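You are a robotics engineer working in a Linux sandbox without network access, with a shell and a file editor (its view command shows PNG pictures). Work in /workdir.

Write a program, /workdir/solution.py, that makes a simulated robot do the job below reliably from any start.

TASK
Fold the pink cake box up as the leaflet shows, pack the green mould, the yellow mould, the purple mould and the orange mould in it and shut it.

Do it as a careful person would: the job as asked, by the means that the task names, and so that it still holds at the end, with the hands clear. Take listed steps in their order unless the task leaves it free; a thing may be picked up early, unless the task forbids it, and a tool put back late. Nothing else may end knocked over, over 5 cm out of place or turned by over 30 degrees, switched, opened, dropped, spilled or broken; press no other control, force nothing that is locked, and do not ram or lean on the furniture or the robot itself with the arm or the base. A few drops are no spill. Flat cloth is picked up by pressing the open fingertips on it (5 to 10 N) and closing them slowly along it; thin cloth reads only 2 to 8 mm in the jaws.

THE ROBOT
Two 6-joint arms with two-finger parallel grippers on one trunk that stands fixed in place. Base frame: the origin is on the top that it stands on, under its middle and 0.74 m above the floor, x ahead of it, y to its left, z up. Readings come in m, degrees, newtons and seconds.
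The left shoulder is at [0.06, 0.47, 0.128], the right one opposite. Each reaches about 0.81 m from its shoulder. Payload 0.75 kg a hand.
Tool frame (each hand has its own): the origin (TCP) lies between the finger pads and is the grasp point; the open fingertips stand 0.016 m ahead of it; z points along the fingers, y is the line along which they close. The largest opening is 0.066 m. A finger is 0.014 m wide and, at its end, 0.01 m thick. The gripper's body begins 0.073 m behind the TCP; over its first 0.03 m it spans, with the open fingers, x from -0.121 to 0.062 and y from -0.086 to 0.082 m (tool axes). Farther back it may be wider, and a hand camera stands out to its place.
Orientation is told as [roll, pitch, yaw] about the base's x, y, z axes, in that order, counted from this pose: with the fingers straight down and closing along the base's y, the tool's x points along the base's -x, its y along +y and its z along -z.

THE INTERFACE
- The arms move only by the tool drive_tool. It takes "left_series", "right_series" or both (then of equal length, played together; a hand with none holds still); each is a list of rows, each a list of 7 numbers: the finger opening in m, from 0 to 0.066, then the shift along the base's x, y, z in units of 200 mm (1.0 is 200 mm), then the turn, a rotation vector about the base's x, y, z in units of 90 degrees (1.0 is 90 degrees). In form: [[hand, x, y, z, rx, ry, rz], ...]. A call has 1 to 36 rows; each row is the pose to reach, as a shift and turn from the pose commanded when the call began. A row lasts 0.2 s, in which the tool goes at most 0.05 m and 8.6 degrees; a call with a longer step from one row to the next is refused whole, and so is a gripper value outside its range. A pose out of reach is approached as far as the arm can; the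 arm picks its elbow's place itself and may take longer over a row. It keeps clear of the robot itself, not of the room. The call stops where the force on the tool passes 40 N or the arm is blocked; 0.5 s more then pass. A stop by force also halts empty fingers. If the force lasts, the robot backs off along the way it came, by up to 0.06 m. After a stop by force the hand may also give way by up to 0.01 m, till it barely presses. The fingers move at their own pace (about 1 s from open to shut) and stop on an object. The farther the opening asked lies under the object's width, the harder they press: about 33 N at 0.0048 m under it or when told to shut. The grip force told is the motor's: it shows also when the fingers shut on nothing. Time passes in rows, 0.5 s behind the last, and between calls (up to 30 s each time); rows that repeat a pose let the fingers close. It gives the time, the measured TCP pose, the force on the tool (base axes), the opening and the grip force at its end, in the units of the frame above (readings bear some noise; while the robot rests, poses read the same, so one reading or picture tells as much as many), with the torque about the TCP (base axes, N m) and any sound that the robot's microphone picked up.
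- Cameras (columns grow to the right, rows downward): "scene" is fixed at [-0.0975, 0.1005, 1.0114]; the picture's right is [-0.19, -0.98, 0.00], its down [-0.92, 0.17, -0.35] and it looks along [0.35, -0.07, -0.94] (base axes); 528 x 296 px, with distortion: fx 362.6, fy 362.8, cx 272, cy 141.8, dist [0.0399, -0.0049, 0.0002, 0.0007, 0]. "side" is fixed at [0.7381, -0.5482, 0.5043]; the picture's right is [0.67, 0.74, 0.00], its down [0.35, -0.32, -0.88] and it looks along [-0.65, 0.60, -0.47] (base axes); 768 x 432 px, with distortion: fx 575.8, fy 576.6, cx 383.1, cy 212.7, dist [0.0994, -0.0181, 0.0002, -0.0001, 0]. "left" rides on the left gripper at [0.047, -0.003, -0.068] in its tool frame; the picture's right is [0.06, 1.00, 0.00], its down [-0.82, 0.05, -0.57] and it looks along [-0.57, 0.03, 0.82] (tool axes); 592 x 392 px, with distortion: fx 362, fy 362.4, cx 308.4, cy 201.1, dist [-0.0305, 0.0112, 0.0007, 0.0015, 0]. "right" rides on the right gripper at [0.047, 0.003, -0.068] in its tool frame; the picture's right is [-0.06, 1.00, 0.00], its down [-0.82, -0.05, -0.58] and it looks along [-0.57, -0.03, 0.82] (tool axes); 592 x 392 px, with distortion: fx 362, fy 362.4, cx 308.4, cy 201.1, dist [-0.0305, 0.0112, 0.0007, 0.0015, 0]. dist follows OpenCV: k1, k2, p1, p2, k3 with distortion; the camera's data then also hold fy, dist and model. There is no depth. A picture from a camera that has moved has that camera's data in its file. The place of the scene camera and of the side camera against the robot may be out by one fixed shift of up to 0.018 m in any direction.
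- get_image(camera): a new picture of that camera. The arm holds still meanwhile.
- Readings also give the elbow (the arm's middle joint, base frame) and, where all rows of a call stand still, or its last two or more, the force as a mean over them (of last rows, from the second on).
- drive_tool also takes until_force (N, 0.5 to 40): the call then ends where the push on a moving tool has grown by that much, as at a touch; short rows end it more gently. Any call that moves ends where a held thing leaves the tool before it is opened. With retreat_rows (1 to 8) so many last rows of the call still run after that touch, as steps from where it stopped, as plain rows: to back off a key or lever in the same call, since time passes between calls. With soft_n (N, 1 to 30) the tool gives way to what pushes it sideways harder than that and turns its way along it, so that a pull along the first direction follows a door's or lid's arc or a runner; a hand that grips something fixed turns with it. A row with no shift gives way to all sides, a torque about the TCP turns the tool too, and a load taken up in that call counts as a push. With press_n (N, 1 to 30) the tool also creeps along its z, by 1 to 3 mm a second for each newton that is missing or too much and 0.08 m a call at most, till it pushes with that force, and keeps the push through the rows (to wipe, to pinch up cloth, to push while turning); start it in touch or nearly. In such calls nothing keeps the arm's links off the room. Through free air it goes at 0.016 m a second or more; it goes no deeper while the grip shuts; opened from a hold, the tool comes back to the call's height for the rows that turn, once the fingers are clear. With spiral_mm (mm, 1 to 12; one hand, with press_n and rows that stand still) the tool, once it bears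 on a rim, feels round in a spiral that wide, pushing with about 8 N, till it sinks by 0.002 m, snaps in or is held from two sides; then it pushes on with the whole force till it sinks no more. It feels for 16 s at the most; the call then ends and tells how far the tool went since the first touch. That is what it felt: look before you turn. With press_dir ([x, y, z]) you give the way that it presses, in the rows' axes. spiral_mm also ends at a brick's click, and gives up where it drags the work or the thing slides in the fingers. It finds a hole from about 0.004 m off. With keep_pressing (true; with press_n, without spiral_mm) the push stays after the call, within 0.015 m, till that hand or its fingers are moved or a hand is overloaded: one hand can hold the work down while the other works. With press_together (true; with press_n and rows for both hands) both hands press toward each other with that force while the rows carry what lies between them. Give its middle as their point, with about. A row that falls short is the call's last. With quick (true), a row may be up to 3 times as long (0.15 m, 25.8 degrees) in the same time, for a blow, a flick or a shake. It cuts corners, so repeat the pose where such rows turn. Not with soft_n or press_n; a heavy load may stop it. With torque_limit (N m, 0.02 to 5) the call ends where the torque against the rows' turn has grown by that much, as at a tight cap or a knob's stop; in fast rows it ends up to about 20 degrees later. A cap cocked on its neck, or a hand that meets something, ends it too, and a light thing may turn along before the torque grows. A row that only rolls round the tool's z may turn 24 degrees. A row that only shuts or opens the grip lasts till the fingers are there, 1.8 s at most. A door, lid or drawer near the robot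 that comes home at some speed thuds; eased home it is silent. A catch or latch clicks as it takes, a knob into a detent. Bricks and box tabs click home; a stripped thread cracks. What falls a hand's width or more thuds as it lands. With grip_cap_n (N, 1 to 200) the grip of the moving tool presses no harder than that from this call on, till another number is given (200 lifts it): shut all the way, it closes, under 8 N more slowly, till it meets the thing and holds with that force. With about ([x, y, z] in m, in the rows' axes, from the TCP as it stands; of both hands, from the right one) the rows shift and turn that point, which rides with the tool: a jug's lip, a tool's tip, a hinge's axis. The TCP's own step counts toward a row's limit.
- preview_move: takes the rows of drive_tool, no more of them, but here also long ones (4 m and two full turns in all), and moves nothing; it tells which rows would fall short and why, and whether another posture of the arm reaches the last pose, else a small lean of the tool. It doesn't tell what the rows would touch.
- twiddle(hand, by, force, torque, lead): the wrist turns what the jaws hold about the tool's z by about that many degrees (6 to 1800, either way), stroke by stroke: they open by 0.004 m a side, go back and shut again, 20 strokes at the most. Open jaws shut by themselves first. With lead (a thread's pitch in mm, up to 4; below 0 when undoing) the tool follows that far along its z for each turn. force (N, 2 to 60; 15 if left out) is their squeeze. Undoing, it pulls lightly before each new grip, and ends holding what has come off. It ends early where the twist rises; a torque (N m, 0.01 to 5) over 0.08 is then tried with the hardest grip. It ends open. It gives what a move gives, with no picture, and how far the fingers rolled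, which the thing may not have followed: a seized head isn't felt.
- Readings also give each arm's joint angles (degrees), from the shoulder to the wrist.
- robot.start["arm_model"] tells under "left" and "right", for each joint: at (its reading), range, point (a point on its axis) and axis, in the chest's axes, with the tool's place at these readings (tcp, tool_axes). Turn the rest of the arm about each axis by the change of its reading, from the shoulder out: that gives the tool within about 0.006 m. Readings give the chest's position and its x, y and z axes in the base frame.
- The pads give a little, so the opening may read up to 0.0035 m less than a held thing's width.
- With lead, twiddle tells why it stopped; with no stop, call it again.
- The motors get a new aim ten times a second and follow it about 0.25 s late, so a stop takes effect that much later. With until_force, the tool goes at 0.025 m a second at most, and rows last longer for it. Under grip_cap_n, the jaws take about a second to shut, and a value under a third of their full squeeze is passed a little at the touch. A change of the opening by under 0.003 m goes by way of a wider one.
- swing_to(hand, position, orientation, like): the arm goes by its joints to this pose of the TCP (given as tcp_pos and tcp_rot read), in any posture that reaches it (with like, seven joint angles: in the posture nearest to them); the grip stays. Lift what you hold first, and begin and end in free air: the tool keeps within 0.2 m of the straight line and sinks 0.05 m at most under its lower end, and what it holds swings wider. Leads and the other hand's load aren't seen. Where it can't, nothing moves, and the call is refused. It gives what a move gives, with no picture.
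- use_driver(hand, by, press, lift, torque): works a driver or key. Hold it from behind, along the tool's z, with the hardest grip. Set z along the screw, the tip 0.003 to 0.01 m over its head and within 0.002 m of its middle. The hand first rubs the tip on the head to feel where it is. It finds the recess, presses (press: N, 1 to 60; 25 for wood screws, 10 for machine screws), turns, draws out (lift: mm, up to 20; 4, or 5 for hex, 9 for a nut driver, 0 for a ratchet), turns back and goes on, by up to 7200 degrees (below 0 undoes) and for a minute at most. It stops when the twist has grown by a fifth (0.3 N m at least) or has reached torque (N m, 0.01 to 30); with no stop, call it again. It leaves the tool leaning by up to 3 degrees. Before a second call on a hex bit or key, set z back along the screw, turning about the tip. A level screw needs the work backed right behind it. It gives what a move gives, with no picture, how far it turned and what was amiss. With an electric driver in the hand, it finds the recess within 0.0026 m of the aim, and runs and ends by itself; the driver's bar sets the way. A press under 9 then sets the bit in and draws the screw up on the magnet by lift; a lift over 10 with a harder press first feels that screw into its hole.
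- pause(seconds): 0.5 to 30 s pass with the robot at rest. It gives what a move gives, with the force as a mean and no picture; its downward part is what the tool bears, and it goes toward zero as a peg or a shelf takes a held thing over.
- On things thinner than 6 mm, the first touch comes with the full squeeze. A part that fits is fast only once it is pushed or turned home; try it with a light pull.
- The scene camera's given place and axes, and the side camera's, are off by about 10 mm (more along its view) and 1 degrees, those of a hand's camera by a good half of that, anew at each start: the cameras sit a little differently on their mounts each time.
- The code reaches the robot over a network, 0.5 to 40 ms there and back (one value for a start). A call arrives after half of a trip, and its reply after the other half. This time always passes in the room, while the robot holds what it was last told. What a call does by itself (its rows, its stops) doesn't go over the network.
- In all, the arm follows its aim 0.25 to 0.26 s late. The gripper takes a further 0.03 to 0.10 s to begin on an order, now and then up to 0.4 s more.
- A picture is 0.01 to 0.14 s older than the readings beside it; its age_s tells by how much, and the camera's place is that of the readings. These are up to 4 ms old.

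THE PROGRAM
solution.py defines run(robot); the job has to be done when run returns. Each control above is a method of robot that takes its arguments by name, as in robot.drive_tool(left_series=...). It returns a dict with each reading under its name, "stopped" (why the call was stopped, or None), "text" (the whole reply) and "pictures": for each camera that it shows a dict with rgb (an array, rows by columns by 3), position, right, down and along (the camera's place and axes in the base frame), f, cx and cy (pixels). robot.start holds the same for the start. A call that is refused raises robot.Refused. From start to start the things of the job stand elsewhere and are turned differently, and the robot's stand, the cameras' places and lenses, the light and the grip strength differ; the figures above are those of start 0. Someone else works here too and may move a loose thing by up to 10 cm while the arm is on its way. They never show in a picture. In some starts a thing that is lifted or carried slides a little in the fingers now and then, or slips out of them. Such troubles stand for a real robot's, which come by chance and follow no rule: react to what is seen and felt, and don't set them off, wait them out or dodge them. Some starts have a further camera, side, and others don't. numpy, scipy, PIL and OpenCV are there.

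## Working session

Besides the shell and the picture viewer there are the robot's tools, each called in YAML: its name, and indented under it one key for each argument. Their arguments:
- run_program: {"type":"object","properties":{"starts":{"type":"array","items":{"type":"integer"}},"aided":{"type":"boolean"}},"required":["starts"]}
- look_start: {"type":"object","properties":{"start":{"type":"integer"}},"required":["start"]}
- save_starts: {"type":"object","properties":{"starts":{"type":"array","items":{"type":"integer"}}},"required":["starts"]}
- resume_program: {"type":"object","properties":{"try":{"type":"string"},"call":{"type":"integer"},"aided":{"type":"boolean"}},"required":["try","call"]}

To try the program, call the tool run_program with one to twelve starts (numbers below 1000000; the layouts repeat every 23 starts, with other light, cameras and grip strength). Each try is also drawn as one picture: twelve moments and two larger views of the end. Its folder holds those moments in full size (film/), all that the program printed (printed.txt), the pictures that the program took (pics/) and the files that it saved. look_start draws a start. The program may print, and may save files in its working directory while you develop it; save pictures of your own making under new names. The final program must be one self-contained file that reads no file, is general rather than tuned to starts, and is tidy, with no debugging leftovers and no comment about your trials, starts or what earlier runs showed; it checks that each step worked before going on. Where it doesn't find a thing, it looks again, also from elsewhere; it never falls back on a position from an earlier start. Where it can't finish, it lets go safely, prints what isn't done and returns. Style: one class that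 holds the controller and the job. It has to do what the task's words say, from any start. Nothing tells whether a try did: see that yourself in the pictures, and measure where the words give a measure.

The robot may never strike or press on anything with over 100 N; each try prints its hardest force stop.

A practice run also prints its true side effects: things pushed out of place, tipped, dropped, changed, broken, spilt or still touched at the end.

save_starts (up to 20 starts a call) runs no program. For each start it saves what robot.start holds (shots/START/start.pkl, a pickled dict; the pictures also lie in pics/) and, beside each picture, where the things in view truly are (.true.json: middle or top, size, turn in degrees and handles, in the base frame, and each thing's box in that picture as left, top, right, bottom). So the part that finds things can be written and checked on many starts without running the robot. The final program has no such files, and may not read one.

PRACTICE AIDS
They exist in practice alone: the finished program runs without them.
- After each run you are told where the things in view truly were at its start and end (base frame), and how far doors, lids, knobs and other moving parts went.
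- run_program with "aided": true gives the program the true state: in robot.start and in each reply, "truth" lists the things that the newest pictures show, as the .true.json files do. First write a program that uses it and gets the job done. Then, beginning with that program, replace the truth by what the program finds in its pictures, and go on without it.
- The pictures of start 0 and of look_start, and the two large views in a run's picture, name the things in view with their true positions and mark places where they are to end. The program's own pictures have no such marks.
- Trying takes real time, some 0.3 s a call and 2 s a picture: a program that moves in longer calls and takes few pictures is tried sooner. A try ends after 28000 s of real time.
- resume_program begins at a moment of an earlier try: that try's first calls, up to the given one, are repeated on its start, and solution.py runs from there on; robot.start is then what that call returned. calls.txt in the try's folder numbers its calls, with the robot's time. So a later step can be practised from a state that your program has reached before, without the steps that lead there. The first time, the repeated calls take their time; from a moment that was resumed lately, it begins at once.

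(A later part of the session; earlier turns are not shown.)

View /workdir/tmp/m0.png

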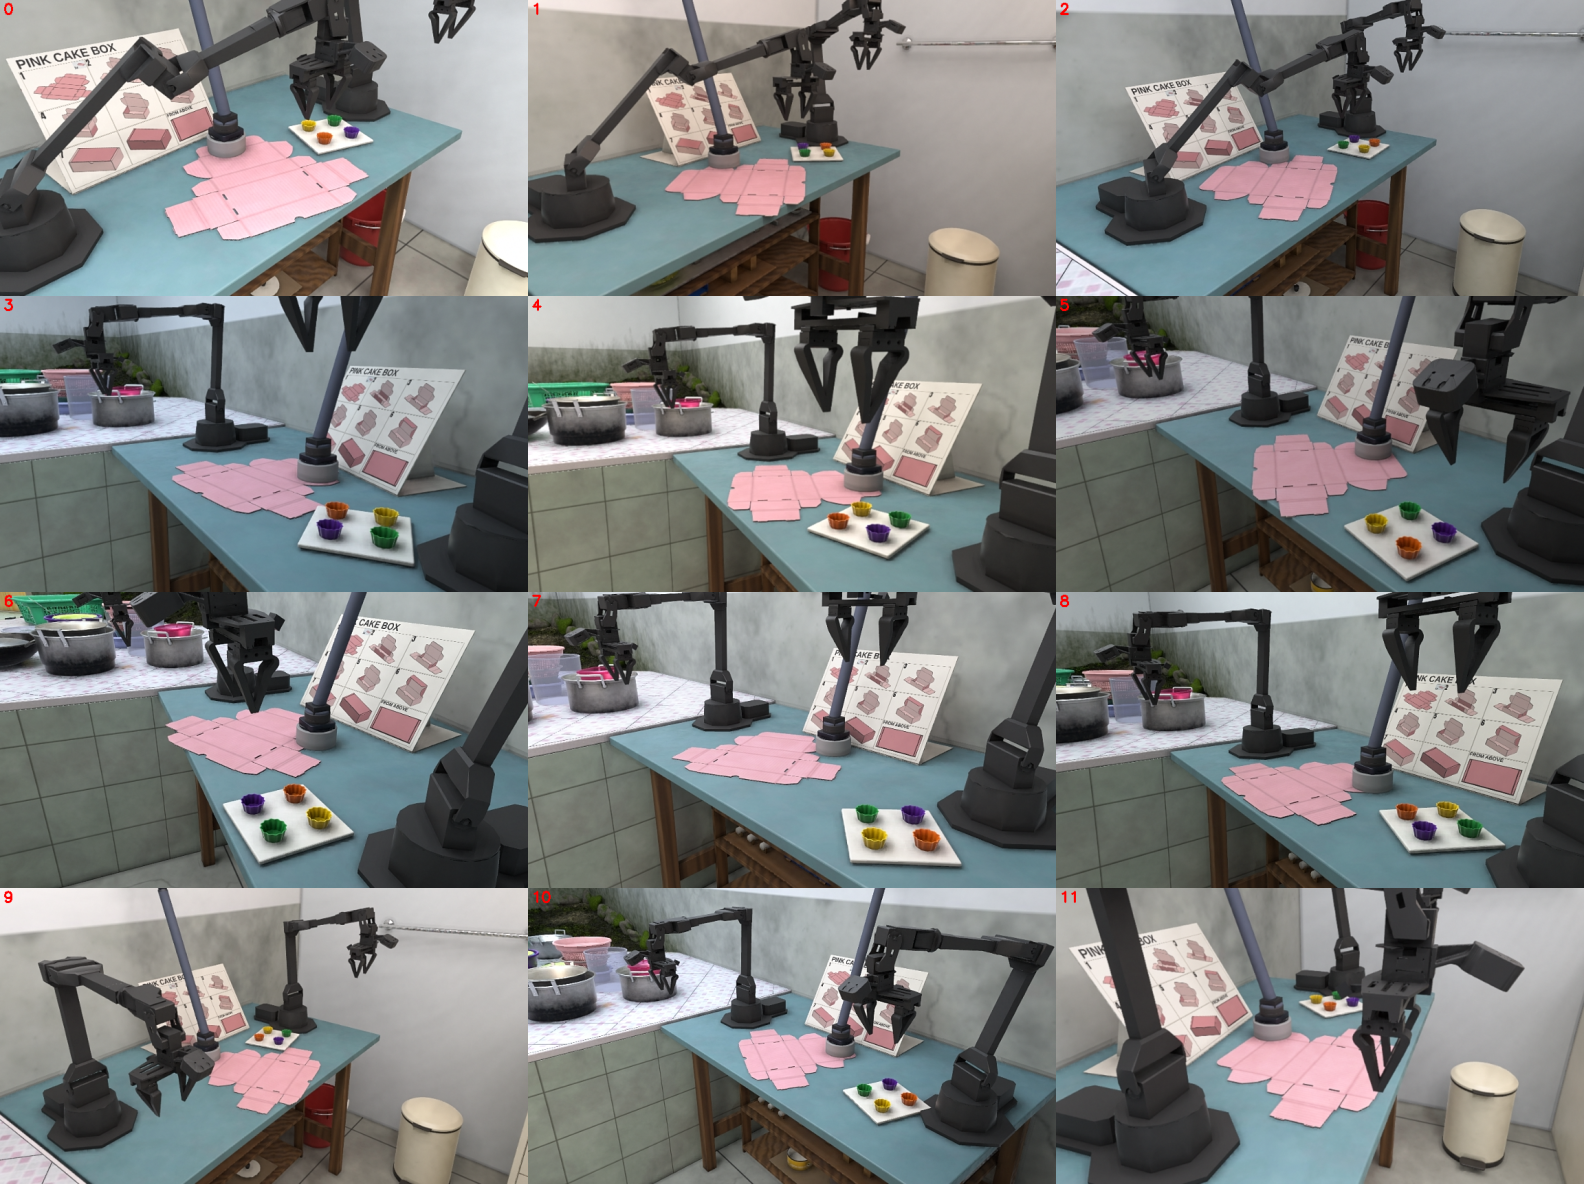

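```bash
cd /workdir; cat > tmp/parts.py <<'E'
import json,glob,numpy as np,collections
acc=collections.defaultdict(list)
for s in range(23):
    th={}
    for f in glob.glob(f'shots/{s}/pics/*.true.json'):
        for t in json.load(open(f))['things']:
            th[t['name']]=t
    b=th['pink cake box']; a=np.radians(b['yaw']-90)
    R=np.array([[np.cos(a),-np.sin(a),0],[np.sin(a),np.cos(a),0],[0,0,1]]); c=np.array(b['centre']);c[2]=0
    for n,t in th.items():
        if n=='mould': continue
        if 'pivot' in t:
            acc[n].append(np.r_[(np.array(t['centre'])-c)@R,(np.array(t['pivot'])-c)@R,np.array(t['axis'])@R,(np.array(t.get('handles',[c])[0])-c)@R,t['shut_open']])
        elif 'top' in t: acc[n].append(np.r_[(np.array(t['top'])-c)@R,t['size']])
np.set_printoptions(precision=4,suppress=True,linewidth=200)
for n in sorted(acc): print(n,len(acc[n]),np.mean(acc[n],0))
E
python3 tmp/parts.py
cat > solution.py <<'E'
import numpy as np
def run(robot):
    print([a for a in dir(robot) if not a.startswith('_')])
    r=robot.swing_to(hand='right',position=[0.16,-0.13,0.24],orientation=[0,-25,-175])
    print(r['text'])
    r=robot.get_image(camera='right')
    print(r['text'], r.keys())
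    r=robot.swing_to(hand='right',position=[0.06,-0.2,0.18],orientation=[0,-25,-175])
    r=robot.get_image(camera='right')
    r=robot.swing_to(hand='right',position=[0.06,-0.2,0.10],orientation=[0,-25,-175])
    r=robot.get_image(camera='right')
    r=robot.get_image(camera='side')
E
```

```text
pink cake box back wall 8 [-0.0823  0.0001  0.002  -0.0541  0.0001  0.002   0.0008  1.0012  0.      0.      0.      0.     90.      0.    ]
pink cake box front wall 15 [ 0.0818 -0.0001  0.002   0.0542 -0.0001  0.002   0.0008 -1.0012  0.      0.      0.      0.     90.      0.    ]
pink cake box inside 23 [-0.004 -0.     0.003  0.172  0.081]
pink cake box left back ear 10 [-0.081  -0.1284  0.002  -0.0832 -0.1048  0.002  -0.9997  0.0007  0.     -0.0771 -0.1467  0.002  90.      0.    ]
pink cake box left front ear 21 [ 0.0805 -0.1287  0.002   0.0826 -0.1051  0.002  -1.0003  0.0003  0.      0.0765 -0.1472  0.002  90.      0.    ]
pink cake box left inner wall 17 [-0.0004 -0.1987  0.002  -0.0003 -0.1712  0.002  -0.9997  0.0006  0.     -0.0004 -0.2185  0.002  90.      0.    ]
pink cake box left lid wing 4 [-0.1636 -0.1171  0.002  -0.1612 -0.0968  0.002  -0.9972  0.0016  0.     -0.1747 -0.1356  0.002  90.      0.    ]
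pink cake box left outer wall 20 [-0.0002 -0.1366  0.002  -0.0001 -0.1084  0.002  -1.0007  0.0001  0.      0.      0.      0.     90.      0.    ]
pink cake box left wall top 18 [-0.0001 -0.168   0.002  -0.0001 -0.1644  0.002  -1.0001  0.0002  0.      0.      0.      0.     90.      0.    ]
pink cake box lid 2 [-0.1628  0.0003  0.002  -0.1098  0.0003  0.002   0.0032  0.9972  0.      0.      0.      0.     90.      0.    ]
pink cake box right back ear 9 [-0.0803  0.1285  0.002  -0.0824  0.1052  0.002   1.0018 -0.0012  0.     -0.0765  0.147   0.002  90.      0.    ]
pink cake box right front ear 16 [ 0.081   0.1282  0.002   0.0828  0.1046  0.002   1.0004 -0.0011  0.      0.0771  0.1466  0.002  90.      0.    ]
pink cake box right inner wall 17 [ 0.0003  0.1986  0.002   0.0003  0.171   0.002   1.0003 -0.0011  0.      0.0004  0.2183  0.002  90.      0.    ]
pink cake box right lid wing 4 [-0.163   0.1179  0.002  -0.1603  0.0973  0.002   1.0009 -0.0023  0.     -0.1737  0.1363  0.002  90.      0.    ]
pink cake box right outer wall 10 [ 0.0002  0.1364  0.002   0.0002  0.1081  0.002   1.0012 -0.0011  0.      0.      0.      0.     90.      0.    ]
pink cake box right wall top 16 [ 0.0005  0.1678  0.002   0.0004  0.1643  0.002   1.0006 -0.001   0.      0.      0.      0.     90.      0.    ]
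```

run_program:
  starts: [0]
  aided: true

```text
start 0: the program ran to its end; ended at 6 s after 7 calls; force stops 0; side effects: none; picture: runs/003_start0/film.png
truly, at the start (base frame, m): pink cake box middle [0.222, -0.044, 0.002], turned 75.0 degrees; mould middle [0.104, 0.311, 0.02], turned -109.0 degrees; pink cake box inside top [0.218, -0.043, 0.003], turned 75.0 degrees; mould middle [0.077, 0.231, 0.02], turned -102.0 degrees; mould middle [0.184, 0.284, 0.02], turned -95.0 degrees; mould middle [0.157, 0.204, 0.02], turned -88.0 degrees; pink cake box right front ear middle [0.333, 0.059, 0.002], turned to -0.0 degrees (shut 90.0, open 0.0); pink cake box right outer wall middle [0.258, 0.088, 0.002], turned to -0.0 degrees (shut 90.0, open 0.0); pink cake box front wall middle [0.301, -0.065, 0.002], turned to -0.0 degrees (shut 90.0, open 0.0); pink cake box right wall top middle [0.266, 0.118, 0.002], turned to 0.0 degrees (shut 90.0, open 0.0); pink cake box right inner wall middle [0.274, 0.148, 0.002], turned to 0.0 degrees (shut 90.0, open 0.0); pink cake box right back ear middle [0.178, 0.101, 0.002], turned to 0.0 degrees (shut 90.0, open 0.0); pink cake box back wall middle [0.143, -0.023, 0.002], turned to -0.0 degrees (shut 90.0, open 0.0); pink cake box left front ear middle [0.267, -0.189, 0.002], turned to -0.0 degrees (shut 90.0, open 0.0); pink cake box right lid wing middle [0.095, 0.111, 0.002], turned to 0.0 degrees (shut 90.0, open 0.0); pink cake box left outer wall middle [0.187, -0.176, 0.002], turned to -0.0 degrees (shut 90.0, open 0.0)
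truly, at the end (base frame, m): pink cake box middle [0.222, -0.044, 0.002], turned 75.0 degrees; mould middle [0.104, 0.311, 0.02], turned -109.0 degrees; pink cake box inside top [0.218, -0.043, 0.003], turned 75.0 degrees; mould middle [0.077, 0.231, 0.02], turned -102.0 degrees; mould middle [0.184, 0.284, 0.02], turned -95.0 degrees; mould middle [0.157, 0.204, 0.02], turned -88.0 degrees; pink cake box left back ear middle [0.111, -0.147, 0.002], turned to 0.0 degrees (shut 90.0, open 0.0); pink cake box left lid wing middle [0.034, -0.115, 0.002], turned to 0.0 degrees (shut 90.0, open 0.0); pink cake box left inner wall middle [0.171, -0.236, 0.002], turned to 0.0 degrees (shut 90.0, open 0.0); pink cake box left wall top middle [0.179, -0.206, 0.002], turned to 0.0 degrees (shut 90.0, open 0.0); pink cake box left outer wall middle [0.187, -0.176, 0.002], turned to -0.0 degrees (shut 90.0, open 0.0); pink cake box back wall middle [0.143, -0.023, 0.002], turned to -0.0 degrees (shut 90.0, open 0.0); pink cake box lid middle [0.065, -0.002, 0.002], turned to -0.0 degrees (shut 90.0, open 0.0); cake box leaflet middle [-0.173, -0.165, 0.133], turned 95.0 degrees; pink cake box left front ear middle [0.267, -0.189, 0.002], turned to -0.0 degrees (shut 90.0, open 0.0); pink cake box tuck flap middle [-0.009, 0.018, 0.002], turned to -0.0 degrees (shut 90.0, open 0.0)
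truly, parts that move: pink cake box right front ear turns from 90 (shut) to 0 (open) degrees: -0 at the start, -0 to -0 on the way, -0 at the end; pink cake box right outer wall turns from 90 (shut) to 0 (open) degrees: -0 at the start, -0 to -0 on the way, -0 at the end; pink cake box front wall turns from 90 (shut) to 0 (open) degrees: -0 at the start, -0 to -0 on the way, -0 at the end; pink cake box right wall top turns from 90 (shut) to 0 (open) degrees: 0 at the start, 0 to 0 on the way, 0 at the end; pink cake box right inner wall turns from 90 (shut) to 0 (open) degrees: 0 at the start, 0 to 0 on the way, 0 at the end; pink cake box right back ear turns from 90 (shut) to 0 (open) degrees: 0 at the start, 0 to 0 on the way, 0 at the end; pink cake box back wall turns from 90 (shut) to 0 (open) degrees: -0 at the start, -0 to -0 on the way, -0 at the end; pink cake box left front ear turns from 90 (shut) to 0 (open) degrees: -0 at the start, -0 to -0 on the way, -0 at the end
['Refused', 'start']
time: 3.1
left_tcp_pos: [0.3116, 0.4348, 0.2771]
left_tcp_rot: [0.2, 1.0, 0.0]
left_wrist_force: [0.2, -0.1, 0.1]
left_ft_torque: [0.02, 0.06, 0.02]
left_finger_gap: 0.0662
left_finger_force: 0.1
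left_joint angles: [8.0, -18.6, 0.0, 99.9, -0.1, 99.7, 8.0]
left_elbow: [0.0199, 0.4737, 0.432]
right_tcp_pos: [0.1602, -0.128, 0.2309]
right_tcp_rot: [1.7, -25.6, -175.8]
right_wrist_force: [4.6, 11.1, 3.3]
right_ft_torque: [-0.15, -0.04, -0.1]
right_finger_gap: 0.0662
right_finger_force: 0.0
right_joint angles: [62.3, 7.9, 0.0, 83.3, 21.1, 103.6, -120.0]
right_elbow: [0.1045, -0.3814, 0.4172]
chest position: [0.0001, 0.0, 0.1281]
chest axes: [[1.0, 0.0, 0.0], [0.0, 1.0, 0.0], [0.0, 0.0, 1.0]]
taken dict_keys(['stopped', 'text', 'taken', 'truth', 'pictures'])
```

```bash
cd /workdir; ls -R runs/003_start0; cat runs/003_start0/calls.txt
```

```text
runs/003_start0:
calls.txt
film
film.png
pics
printed.txt
solution.py

runs/003_start0/film:
00_0s.png
01_0s.png
02_0s.png
03_6s.png
04_6s.png
05_6s.png
06_6s.png
07_6s.png
08_6s.png
09_6s.png
10_6s.png
11_6s.png

runs/003_start0/pics:
000_left.json
000_left.png
000_right.json
000_right.png
000_scene.json
000_scene.png
000_side.json
000_side.png
002_right.json
002_right.png
004_right.json
004_right.png
007_right.json
007_right.png
008_side.json
008_side.png
1 3.1 s swing_to
2 3.1 s get_image
3 4.5 s swing_to
4 4.5 s get_image
5 5.5 s swing_to
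6 5.6 s get_image
7 5.6 s get_image
```

View /workdir/runs/003_start0/film.png

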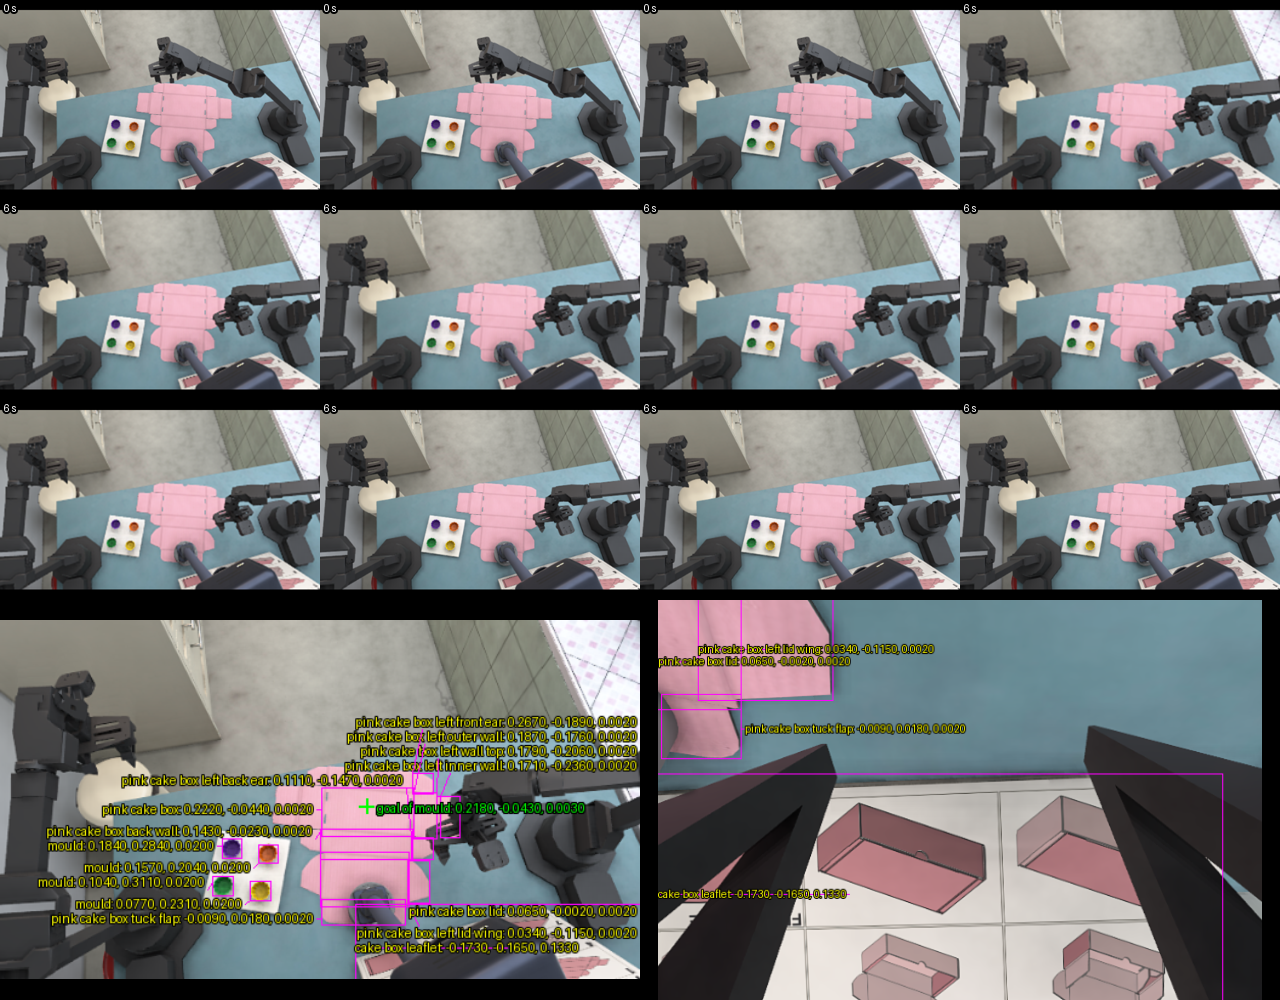

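```bash
cd /workdir; cat > solution.py <<'E'
import numpy as np
def run(robot):
    for p,o in [([0.10,-0.25,0.22],[0,75,-20]),([0.0,-0.28,0.25],[0,75,-20]),([0.0,-0.18,0.25],[0,75,-20]),([-0.02,-0.10,0.25],[0,75,-20]),([0.02,-0.28,0.15],[0,70,-20]),([0.02,-0.18,0.15],[0,70,-20]),([0.02,-0.10,0.15],[0,70,-20])]:
        try:
            r=robot.swing_to(hand='right',position=p,orientation=o)
            print(r['right_tcp_pos'],r['right_tcp_rot'],r['right_joint angles'],r['stopped'])
            r=robot.get_image(camera='right')
        except robot.Refused as e: print('refused',e)
E
```

```text
(no output)
```

run_program:
  starts: [0]
  aided: true

```text
start 0: the program ran to its end; ended at 10 s after 14 calls; force stops 0; side effects: none; picture: runs/004_start0/film.png
truly, at the start (base frame, m): pink cake box middle [0.222, -0.044, 0.002], turned 75.0 degrees; mould middle [0.104, 0.311, 0.02], turned -109.0 degrees; pink cake box inside top [0.218, -0.043, 0.003], turned 75.0 degrees; mould middle [0.077, 0.231, 0.02], turned -102.0 degrees; mould middle [0.184, 0.284, 0.02], turned -95.0 degrees; mould middle [0.157, 0.204, 0.02], turned -88.0 degrees; pink cake box right front ear middle [0.333, 0.059, 0.002], turned to -0.0 degrees (shut 90.0, open 0.0); pink cake box right outer wall middle [0.258, 0.088, 0.002], turned to -0.0 degrees (shut 90.0, open 0.0); pink cake box front wall middle [0.301, -0.065, 0.002], turned to -0.0 degrees (shut 90.0, open 0.0); pink cake box right wall top middle [0.266, 0.118, 0.002], turned to 0.0 degrees (shut 90.0, open 0.0); pink cake box right inner wall middle [0.274, 0.148, 0.002], turned to 0.0 degrees (shut 90.0, open 0.0); pink cake box right back ear middle [0.178, 0.101, 0.002], turned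 to 0.0 degrees (shut 90.0, open 0.0); pink cake box back wall middle [0.143, -0.023, 0.002], turned to -0.0 degrees (shut 90.0, open 0.0); pink cake box left front ear middle [0.267, -0.189, 0.002], turned to -0.0 degrees (shut 90.0, open 0.0); pink cake box right lid wing middle [0.095, 0.111, 0.002], turned to 0.0 degrees (shut 90.0, open 0.0); pink cake box left outer wall middle [0.187, -0.176, 0.002], turned to -0.0 degrees (shut 90.0, open 0.0)
truly, at the end (base frame, m): pink cake box middle [0.222, -0.044, 0.002], turned 75.0 degrees; mould middle [0.104, 0.311, 0.02], turned -109.0 degrees; pink cake box inside top [0.218, -0.043, 0.003], turned 75.0 degrees; mould middle [0.077, 0.231, 0.02], turned -102.0 degrees; mould middle [0.184, 0.284, 0.02], turned -95.0 degrees; mould middle [0.157, 0.204, 0.02], turned -88.0 degrees; pink cake box left lid wing middle [0.034, -0.115, 0.002], turned to 0.0 degrees (shut 90.0, open 0.0); pink cake box left back ear middle [0.111, -0.147, 0.002], turned to 0.0 degrees (shut 90.0, open 0.0); pink cake box lid middle [0.065, -0.002, 0.002], turned to -0.0 degrees (shut 90.0, open 0.0); pink cake box tuck flap middle [-0.009, 0.018, 0.002], turned to -0.0 degrees (shut 90.0, open 0.0); cake box leaflet middle [-0.173, -0.165, 0.133], turned 95.0 degrees; pink cake box back wall middle [0.143, -0.023, 0.002], turned to -0.0 degrees (shut 90.0, open 0.0); pink cake box left outer wall middle [0.187, -0.176, 0.002], turned to -0.0 degrees (shut 90.0, open 0.0); pink cake box left wall top middle [0.179, -0.206, 0.002], turned to 0.0 degrees (shut 90.0, open 0.0); pink cake box left inner wall middle [0.171, -0.236, 0.002], turned to 0.0 degrees (shut 90.0, open 0.0); pink cake box right lid wing middle [0.095, 0.111, 0.002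], turned to 0.0 degrees (shut 90.0, open 0.0)
truly, parts that move: pink cake box right front ear turns from 90 (shut) to 0 (open) degrees: -0 at the start, -0 to -0 on the way, -0 at the end; pink cake box right outer wall turns from 90 (shut) to 0 (open) degrees: -0 at the start, -0 to -0 on the way, -0 at the end; pink cake box front wall turns from 90 (shut) to 0 (open) degrees: -0 at the start, -0 to -0 on the way, -0 at the end; pink cake box right wall top turns from 90 (shut) to 0 (open) degrees: 0 at the start, 0 to 0 on the way, 0 at the end; pink cake box right inner wall turns from 90 (shut) to 0 (open) degrees: 0 at the start, 0 to 0 on the way, 0 at the end; pink cake box right back ear turns from 90 (shut) to 0 (open) degrees: 0 at the start, 0 to 0 on the way, 0 at the end; pink cake box back wall turns from 90 (shut) to 0 (open) degrees: -0 at the start, -0 to -0 on the way, -0 at the end; pink cake box left front ear turns from 90 (shut) to 0 (open) degrees: -0 at the start, -0 to -0 on the way, -0 at the end
[0.1004, -0.2498, 0.2162] [-4.6, 75.1, -24.1] [35.1, -7.1, 0.0, 130.6, 56.3, 109.1, 47.0] None
[0.0019, -0.2798, 0.2479] [-1.4, 74.5, -21.4] [45.4, -30.7, 0.0, 143.3, 65.4, 105.6, 60.9] None
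[0.0, -0.1844, 0.2437] [-2.8, 74.6, -22.6] [61.2, -14.0, 0.0, 131.2, 72.3, 90.9, 62.2] None
[-0.0197, -0.1043, 0.2421] [-3.1, 74.4, -22.8] [71.4, -1.9, 0.0, 118.5, 76.5, 82.2, 65.2] None
[0.0207, -0.2793, 0.148] [-2.2, 69.8, -22.0] [43.0, -15.0, 0.0, 151.1, 56.6, 92.9, 38.8] None
[0.0191, -0.1854, 0.1458] [-2.3, 69.7, -21.9] [58.5, -1.7, 0.0, 137.3, 67.4, 83.7, 44.2] None
[0.0196, -0.1053, 0.1442] [-2.8, 69.6, -22.4] [65.8, 9.6, 0.0, 122.4, 71.6, 80.0, 49.8] None
```

```bash
cd /workdir; cat > tmp/mm.py <<'E'
import sys,cv2,numpy as np,os
# usage: mm.py out ncol width files...
out,nc,w=sys.argv[1],int(sys.argv[2]),int(sys.argv[3])
ims=[]
for f in sys.argv[4:]:
    im=cv2.imread(f); h=int(im.shape[0]*w/im.shape[1])
    im=cv2.resize(im,(w,h),interpolation=cv2.INTER_AREA if w<im.shape[1] else cv2.INTER_CUBIC)
    cv2.putText(im,os.path.basename(f)[:-4],(4,14),0,0.5,(0,255,255),1)
    ims.append(im)
H=max(i.shape[0] for i in ims)
ims=[np.pad(i,((0,H-i.shape[0]),(0,0),(0,0))) for i in ims]
while len(ims)%nc: ims.append(np.zeros_like(ims[0]))
cv2.imwrite(out,np.vstack([np.hstack(ims[i:i+nc]) for i in range(0,len(ims),nc)]))
E
python3 tmp/mm.py tmp/v.png 3 592 $(ls runs/004_start0/pics/*right.png | tail -7)
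```

```text
(no output)
```

View /workdir/tmp/v.png

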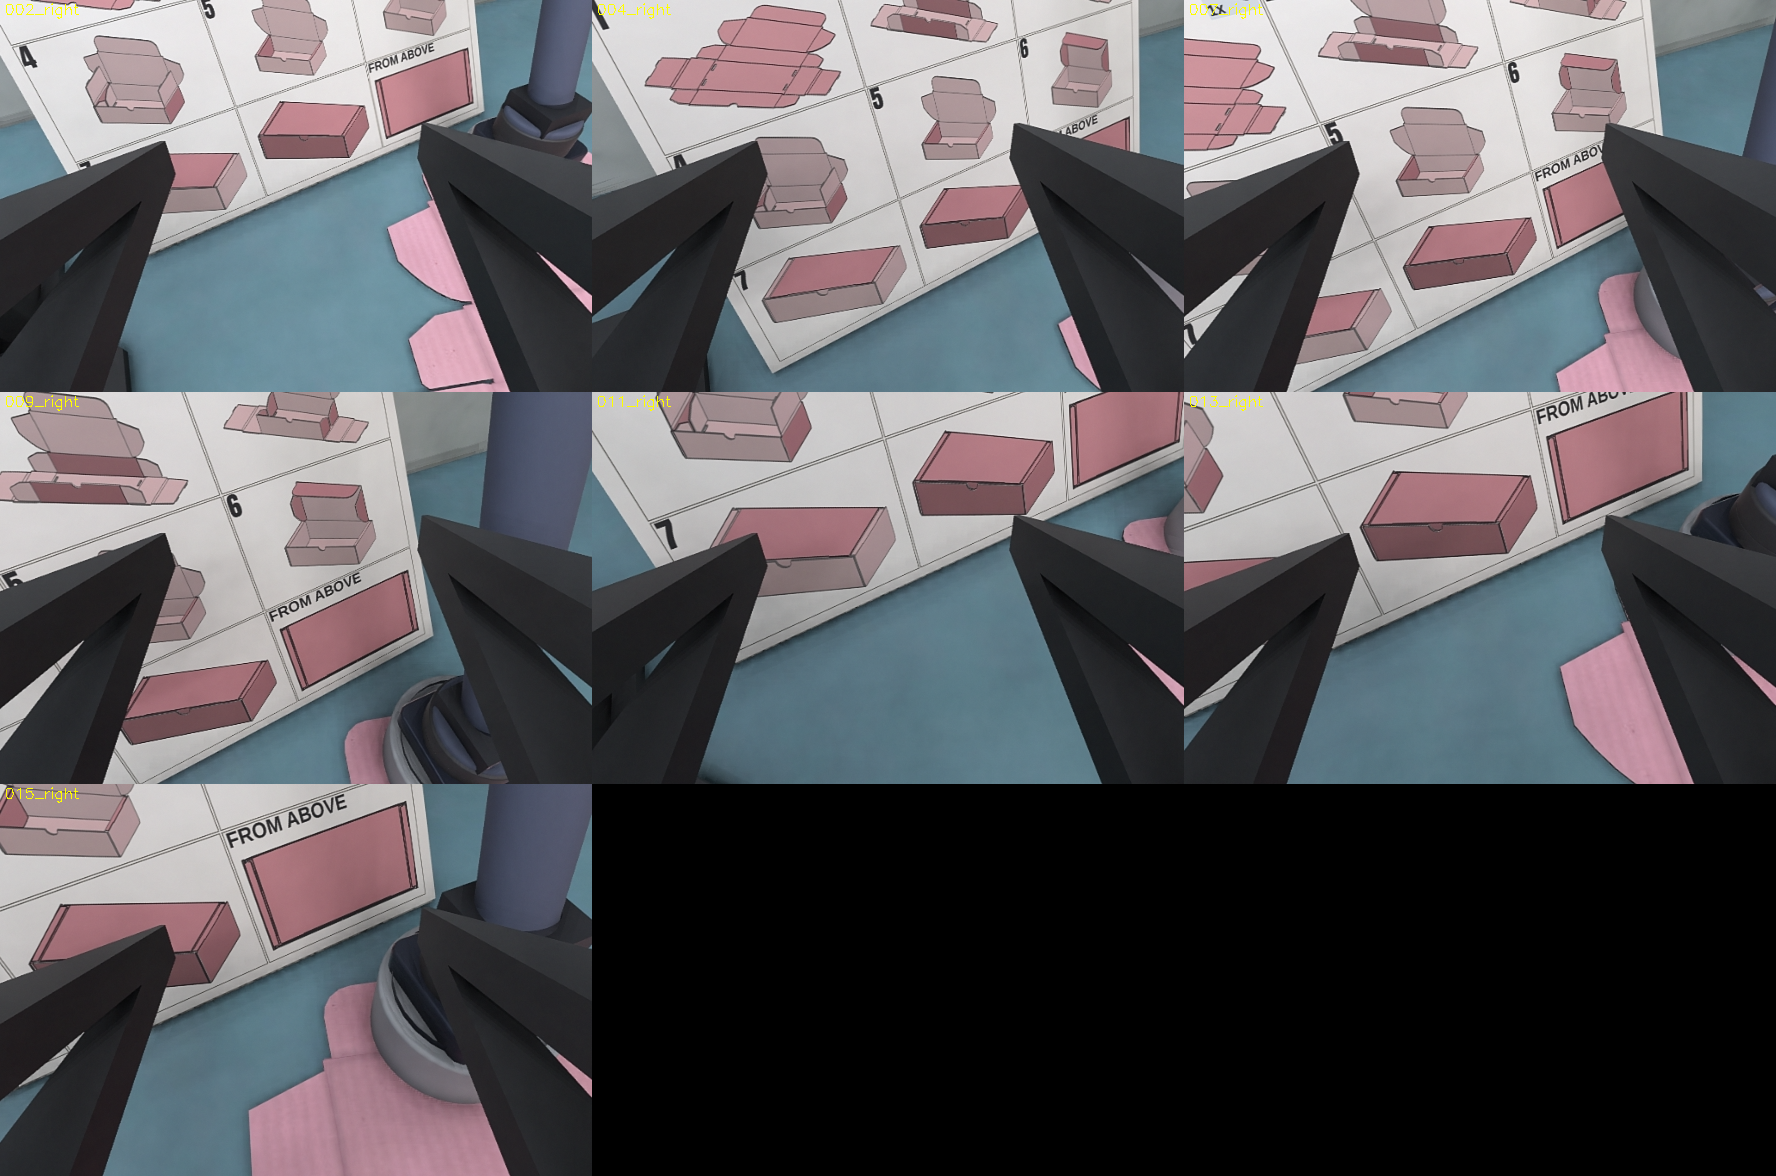

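```bash
cd /workdir; cat > solution.py <<'E'
import numpy as np
def run(robot):
    for p,o in [([0.0,-0.28,0.33],[0,75,-20]),([-0.03,-0.17,0.33],[0,75,-10]),([-0.03,-0.12,0.33],[0,75,-10]),
       ([0.25,-0.08,0.3],[0,35,-15]),([0.2,-0.2,0.12],[0,35,-15]),([0.28,0.1,0.12],[0,35,-15]),([0.12,-0.12,0.14],[0,35,-15]),([0.16,0.08,0.14],[0,35,-15]),([0.28,-0.06,0.1],[0,35,-15])]:
        try:
            r=robot.swing_to(hand='right',position=p,orientation=o)
            print(r['right_tcp_pos'],r['right_tcp_rot'],r['right_joint angles'],r['stopped'])
            r=robot.get_image(camera='right')
        except robot.Refused as e: print('refused',e)
    for t in r['truth']: print(t)
E
```

```text
(no output)
```

run_program:
  starts: [9]
  aided: true

```text
start 9: the program ran to its end; ended at 13 s after 17 calls; force stops 0; side effects: none; picture: runs/005_start9/film.png
truly, at the start (base frame, m): pink cake box middle [0.29, 0.056, 0.002], turned 105.0 degrees; mould middle [0.124, 0.333, 0.021], turned -166.0 degrees; pink cake box inside top [0.287, 0.055, 0.003], turned 105.0 degrees; mould middle [0.042, 0.313, 0.021], turned -159.0 degrees; mould middle [0.143, 0.251, 0.021], turned -152.0 degrees; mould middle [0.062, 0.231, 0.021], turned -145.0 degrees; pink cake box right inner wall middle [0.239, 0.248, 0.002], turned to 0.0 degrees (shut 90.0, open 0.0); pink cake box right front ear middle [0.335, 0.201, 0.002], turned to -0.0 degrees (shut 90.0, open 0.0); pink cake box right wall top middle [0.247, 0.218, 0.002], turned to -0.0 degrees (shut 90.0, open 0.0); pink cake box left inner wall middle [0.342, -0.136, 0.002], turned to -0.0 degrees (shut 90.0, open 0.0); pink cake box right outer wall middle [0.255, 0.188, 0.002], turned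 to -0.0 degrees (shut 90.0, open 0.0); pink cake box left wall top middle [0.334, -0.106, 0.002], turned to -0.0 degrees (shut 90.0, open 0.0); small white board middle [0.093, 0.282, 0.005], turned -166.0 degrees; pink cake box left outer wall middle [0.326, -0.076, 0.002], turned to -0.0 degrees (shut 90.0, open 0.0); pink cake box right back ear middle [0.179, 0.159, 0.002], turned to 0.0 degrees (shut 90.0, open 0.0)
truly, at the end (base frame, m): pink cake box middle [0.29, 0.056, 0.002], turned 105.0 degrees; mould middle [0.124, 0.333, 0.021], turned -166.0 degrees; pink cake box inside top [0.287, 0.055, 0.003], turned 105.0 degrees; mould middle [0.042, 0.313, 0.021], turned -159.0 degrees; mould middle [0.143, 0.251, 0.021], turned -152.0 degrees; mould middle [0.062, 0.231, 0.021], turned -145.0 degrees; pink cake box left back ear middle [0.246, -0.089, 0.002], turned to 0.0 degrees (shut 90.0, open 0.0); pink cake box left outer wall middle [0.326, -0.076, 0.002], turned to -0.0 degrees (shut 90.0, open 0.0); pink cake box left wall top middle [0.334, -0.106, 0.002], turned to -0.0 degrees (shut 90.0, open 0.0); pink cake box left inner wall middle [0.342, -0.136, 0.002], turned to -0.0 degrees (shut 90.0, open 0.0); pink cake box back wall middle [0.211, 0.035, 0.002], turned to 0.0 degrees (shut 90.0, open 0.0); pink cake box left lid wing middle [0.163, -0.1, 0.002], turned to 0.0 degrees (shut 90.0, open 0.0); pink cake box left front ear middle [0.402, -0.048, 0.002], turned to -0.0 degrees (shut 90.0, open 0.0); pink cake box lid middle [0.133, 0.014, 0.002], turned to -0.0 degrees (shut 90.0, open 0.0); pink cake box front wall middle [0.369, 0.077, 0.002], turned to -0.0 degrees (shut 90.0, open 0.0); pink cake box tuck flap middle [0.059, -0.006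, 0.002], turned to -0.0 degrees (shut 90.0, open 0.0)
truly, parts that move: pink cake box right inner wall turns from 90 (shut) to 0 (open) degrees: 0 at the start, 0 to 0 on the way, 0 at the end; pink cake box right front ear turns from 90 (shut) to 0 (open) degrees: -0 at the start, -0 to -0 on the way, -0 at the end; pink cake box right wall top turns from 90 (shut) to 0 (open) degrees: -0 at the start, -0 to -0 on the way, -0 at the end; pink cake box left inner wall turns from 90 (shut) to 0 (open) degrees: -0 at the start, -0 to -0 on the way, -0 at the end; pink cake box right outer wall turns from 90 (shut) to 0 (open) degrees: -0 at the start, -0 to -0 on the way, -0 at the end; pink cake box left wall top turns from 90 (shut) to 0 (open) degrees: -0 at the start, -0 to -0 on the way, -0 at the end; pink cake box left outer wall turns from 90 (shut) to 0 (open) degrees: -0 at the start, -0 to -0 on the way, -0 at the end; pink cake box right back ear turns from 90 (shut) to 0 (open) degrees: 0 at the start, 0 to 0 on the way, 0 at the end
w': 105.0}
{'name': 'mould', 'centre': [0.042, 0.313, 0.021], 'size': [0.043, 0.043, 0.021], 'yaw': -159.0, 'tilt': 0, 'foot_top_z': [0.01, 0.031]}
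{'name': 'mould', 'centre': [0.143, 0.251, 0.021], 'size': [0.043, 0.043, 0.021], 'yaw': -152.0, 'tilt': 0, 'foot_top_z': [0.011, 0.032]}
{'name': 'mould', 'centre': [0.062, 0.231, 0.021], 'size': [0.043, 0.043, 0.021], 'yaw': -145.0, 'tilt': 0, 'foot_top_z': [0.01, 0.031]}
{'name': 'pink cake box left back ear', 'centre': [0.246, -0.089, 0.002], 'handles': [[0.254, -0.106, 0.002]], 'moves': 'turns', 'axis': [-0.97, -0.26, 0.0], 'pivot': [0.238, -0.067, 0.002], 'now': 0.0, 'shut_open': [90.0, 0.0]}
{'name': 'pink cake box left outer wall', 'centre': [0.326, -0.076, 0.002], 'moves': 'turns', 'axis': [-0.97, -0.26, 0.0], 'pivot': [0.318, -0.049, 0.002], 'now': -0.0, 'shut_open': [90.0, 0.0]}
{'name': 'pink cake box left wall top', 'centre': [0.334, -0.106, 0.002], 'moves': 'turns', 'axis': [-0.97, -0.26, 0.0], 'pivot': [0.333, -0.103, 0.002], 'now': -0.0, 'shut_open': [90.0, 0.0]}
{'name': 'pink cake box left inner wall', 'centre': [0.342, -0.136, 0.002], 'handles': [[0.347, -0.155, 0.002]], 'moves': 'turns', 'axis': [-0.97, -0.26, 0.0], 'pivot': [0.335, -0.11, 0.002], 'now': -0.0, 'shut_open': [90.0, 0.0]}
{'name': 'pink cake box back wall', 'centre': [0.211, 0.035, 0.002], 'moves': 'turns', 'axis': [-0.26, 0.97, 0.0], 'pivot': [0.238, 0.042, 0.002], 'now': 0.0, 'shut_open': [90.0, 0.0]}
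{'name': 'pink cake box left lid wing', 'centre': [0.163, -0.1, 0.002], 'handles': [[0.157, -0.121, 0.002]], 'moves': 'turns', 'axis': [-0.97, -0.26, 0.0], 'pivot': [0.16, -0.079, 0.002], 'now': 0.0, 'shut_open': [90.0, 0.0]}
{'name': 'pink cake box left front ear', 'centre': [0.402, -0.048, 0.002], 'handles': [[0.403, -0.066, 0.002]], 'moves': 'turns', 'axis': [-0.97, -0.26, 0.0], 'pivot': [0.397, -0.024, 0.002], 'now': -0.0, 'shut_open': [90.0, 0.0]}
{'name': 'pink cake box lid', 'centre': [0.133, 0.014, 0.002], 'moves': 'turns', 'axis': [-0.26, 0.97, 0.0], 'pivot': [0.184, 0.027, 0.002], 'now': -0.0, 'shut_open': [90.0, 0.0]}
{'name': 'pink cake box front wall', 'centre': [0.369, 0.077, 0.002], 'moves': 'turns', 'axis': [0.26, -0.97, 0.0], 'pivot': [0.343, 0.07, 0.002], 'now': -0.0, 'shut_open': [90.0, 0.0]}
{'name': 'pink cake box tuck flap', 'centre': [0.059, -0.006, 0.002], 'handles': [[0.043, -0.01, 0.002]], 'moves': 'turns', 'axis': [-0.26, 0.97, 0.0], 'pivot': [0.083, 0.0, 0.002], 'now': -0.0, 'shut_open': [90.0, 0.0]}
```

```bash
cd /workdir; head -12 runs/005_start9/printed.txt | cut -c1-200;  python3 tmp/mm.py tmp/v.png 3 592 $(ls runs/005_start9/pics/*right.png | tail -n +2)
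```

```text
[0.0028, -0.2786, 0.327] [-1.0, 74.6, -21.3] [45.3, -35.0, 0.0, 130.4, 71.1, 111.9, 77.8] None
[-0.0296, -0.1723, 0.3228] [-5.0, 74.5, -14.9] [69.3, -13.2, 0.0, 114.3, 72.6, 97.5, 77.6] None
[-0.0284, -0.1222, 0.3218] [-3.8, 74.5, -13.6] [72.2, -4.3, 0.0, 105.2, 73.2, 94.8, 78.4] None
[0.2494, -0.0793, 0.2928] [-1.3, 35.6, -15.5] [50.3, 26.1, 0.0, 47.8, 36.3, 118.5, 79.6] None
[0.1993, -0.1996, 0.1134] [-1.7, 35.7, -16.0] [43.9, 5.7, 0.0, 113.3, 29.7, 83.4, 50.0] None
refused it found no way there; nothing moved
[0.1192, -0.1254, 0.1329] [-1.5, 34.8, -15.5] [61.9, 5.6, 0.0, 108.8, 34.3, 78.4, 65.9] None
[0.1622, 0.0765, 0.1289] [-1.9, 34.9, -16.1] [67.7, 48.3, 0.0, 39.9, 34.8, 96.9, 85.9] None
[0.2792, -0.0608, 0.0843] [-2.3, 35.5, -16.5] [49.1, 35.4, 0.0, 72.3, 30.8, 91.0, 60.1] None
{'name': 'pink cake box', 'centre': [0.29, 0.056, 0.002], 'size': [0.216, 0.108, 0.003], 'yaw': 105.0, 'tilt': 0, 'foot_top_z': [0.0, 0.003]}
{'name': 'mould', 'centre': [0.124, 0.333, 0.021], 'size': [0.043, 0.043, 0.021], 'yaw': -166.0, 'tilt': 0, 'foot_top_z': [0.011, 0.032]}
{'name': 'pink cake box inside', 'top': [0.287, 0.055, 0.003], 'size': [0.172, 0.081], 'yaw': 105.0}
```

View /workdir/tmp/v.png

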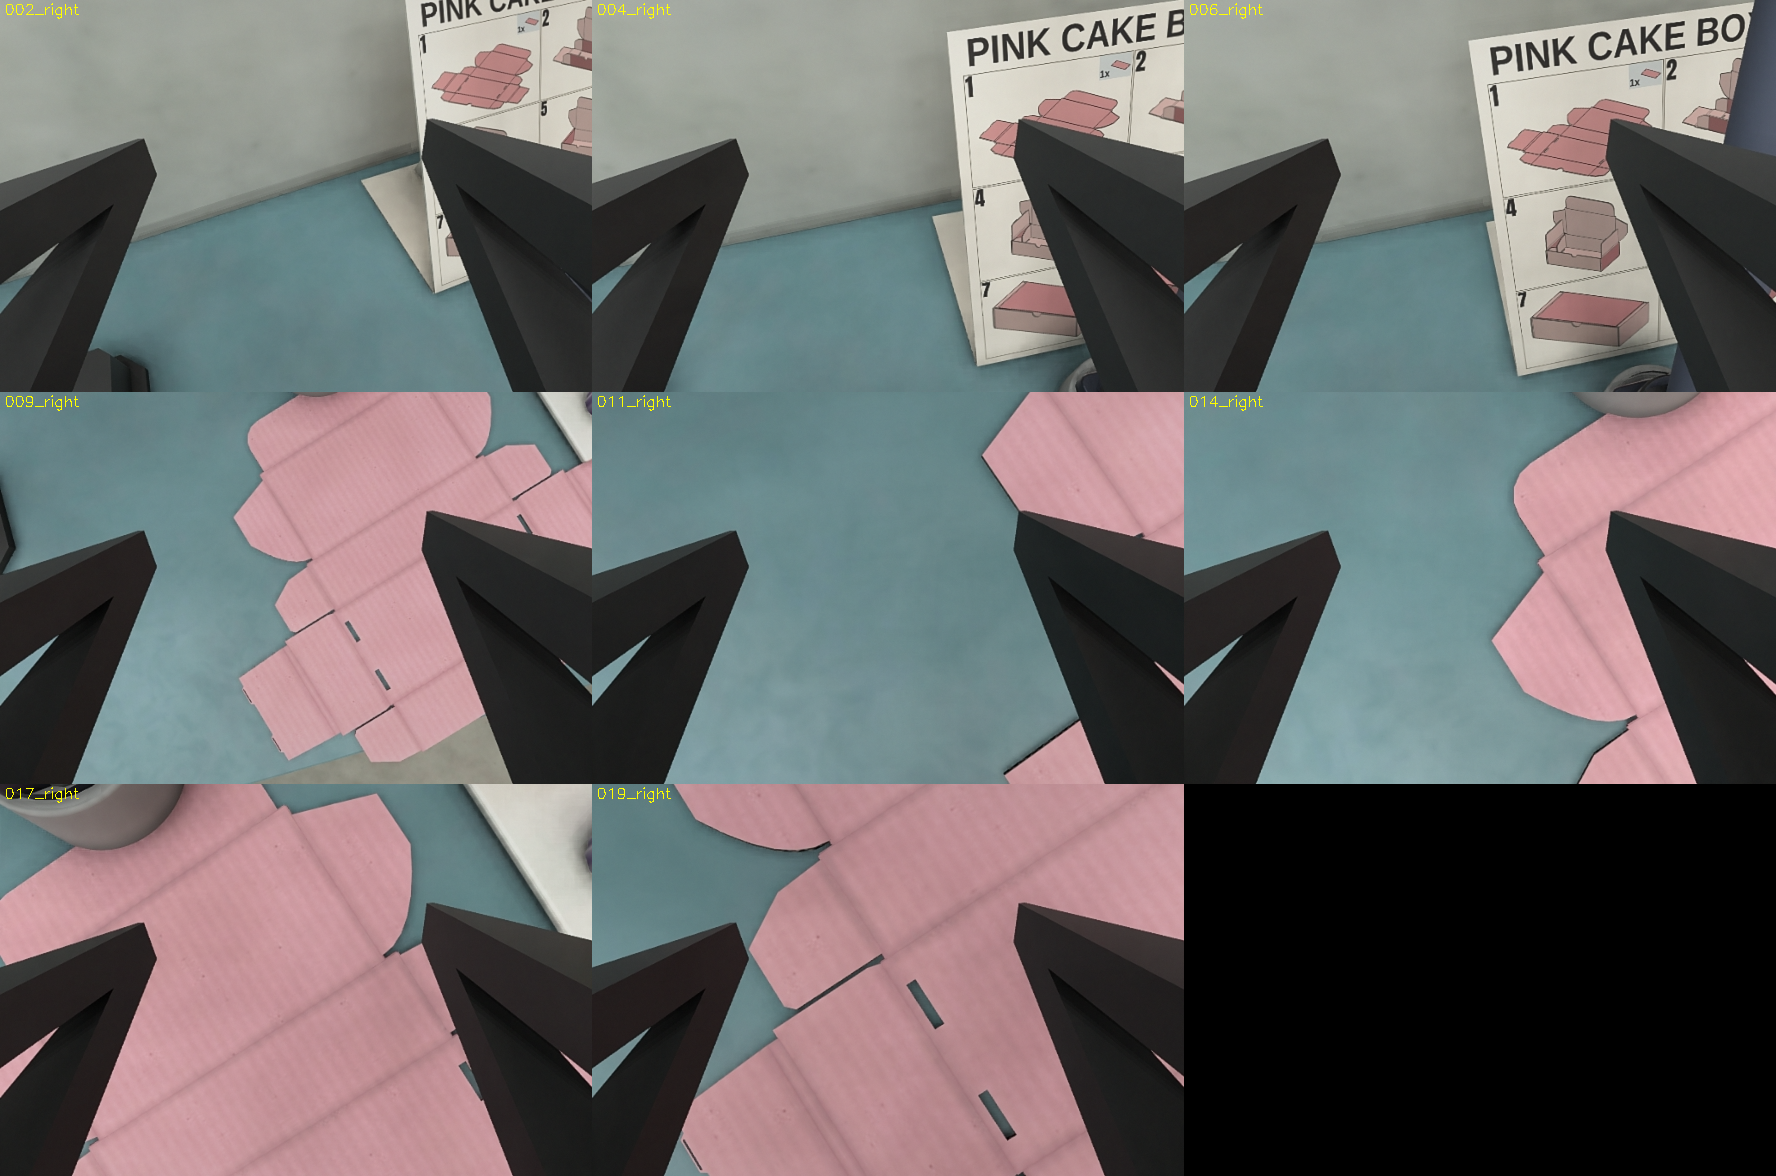

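```bash
cd /workdir; python3 - <<'E'
import cv2,numpy as np
def crop(s,x,y,w=200,h=200):
    im=cv2.imread(f'shots/{s}/pics/000_side.png')[y:y+h,x:x+w]
    im=(255*(im/255.)**0.55).astype(np.uint8)
    return cv2.resize(im,(520,520),interpolation=cv2.INTER_CUBIC)
cv2.imwrite('tmp/v.png',np.hstack([crop(4,370,0),crop(5,500,40,260,260),crop(11,420,40,280,280)]))
E
```

```text
(no output)
```

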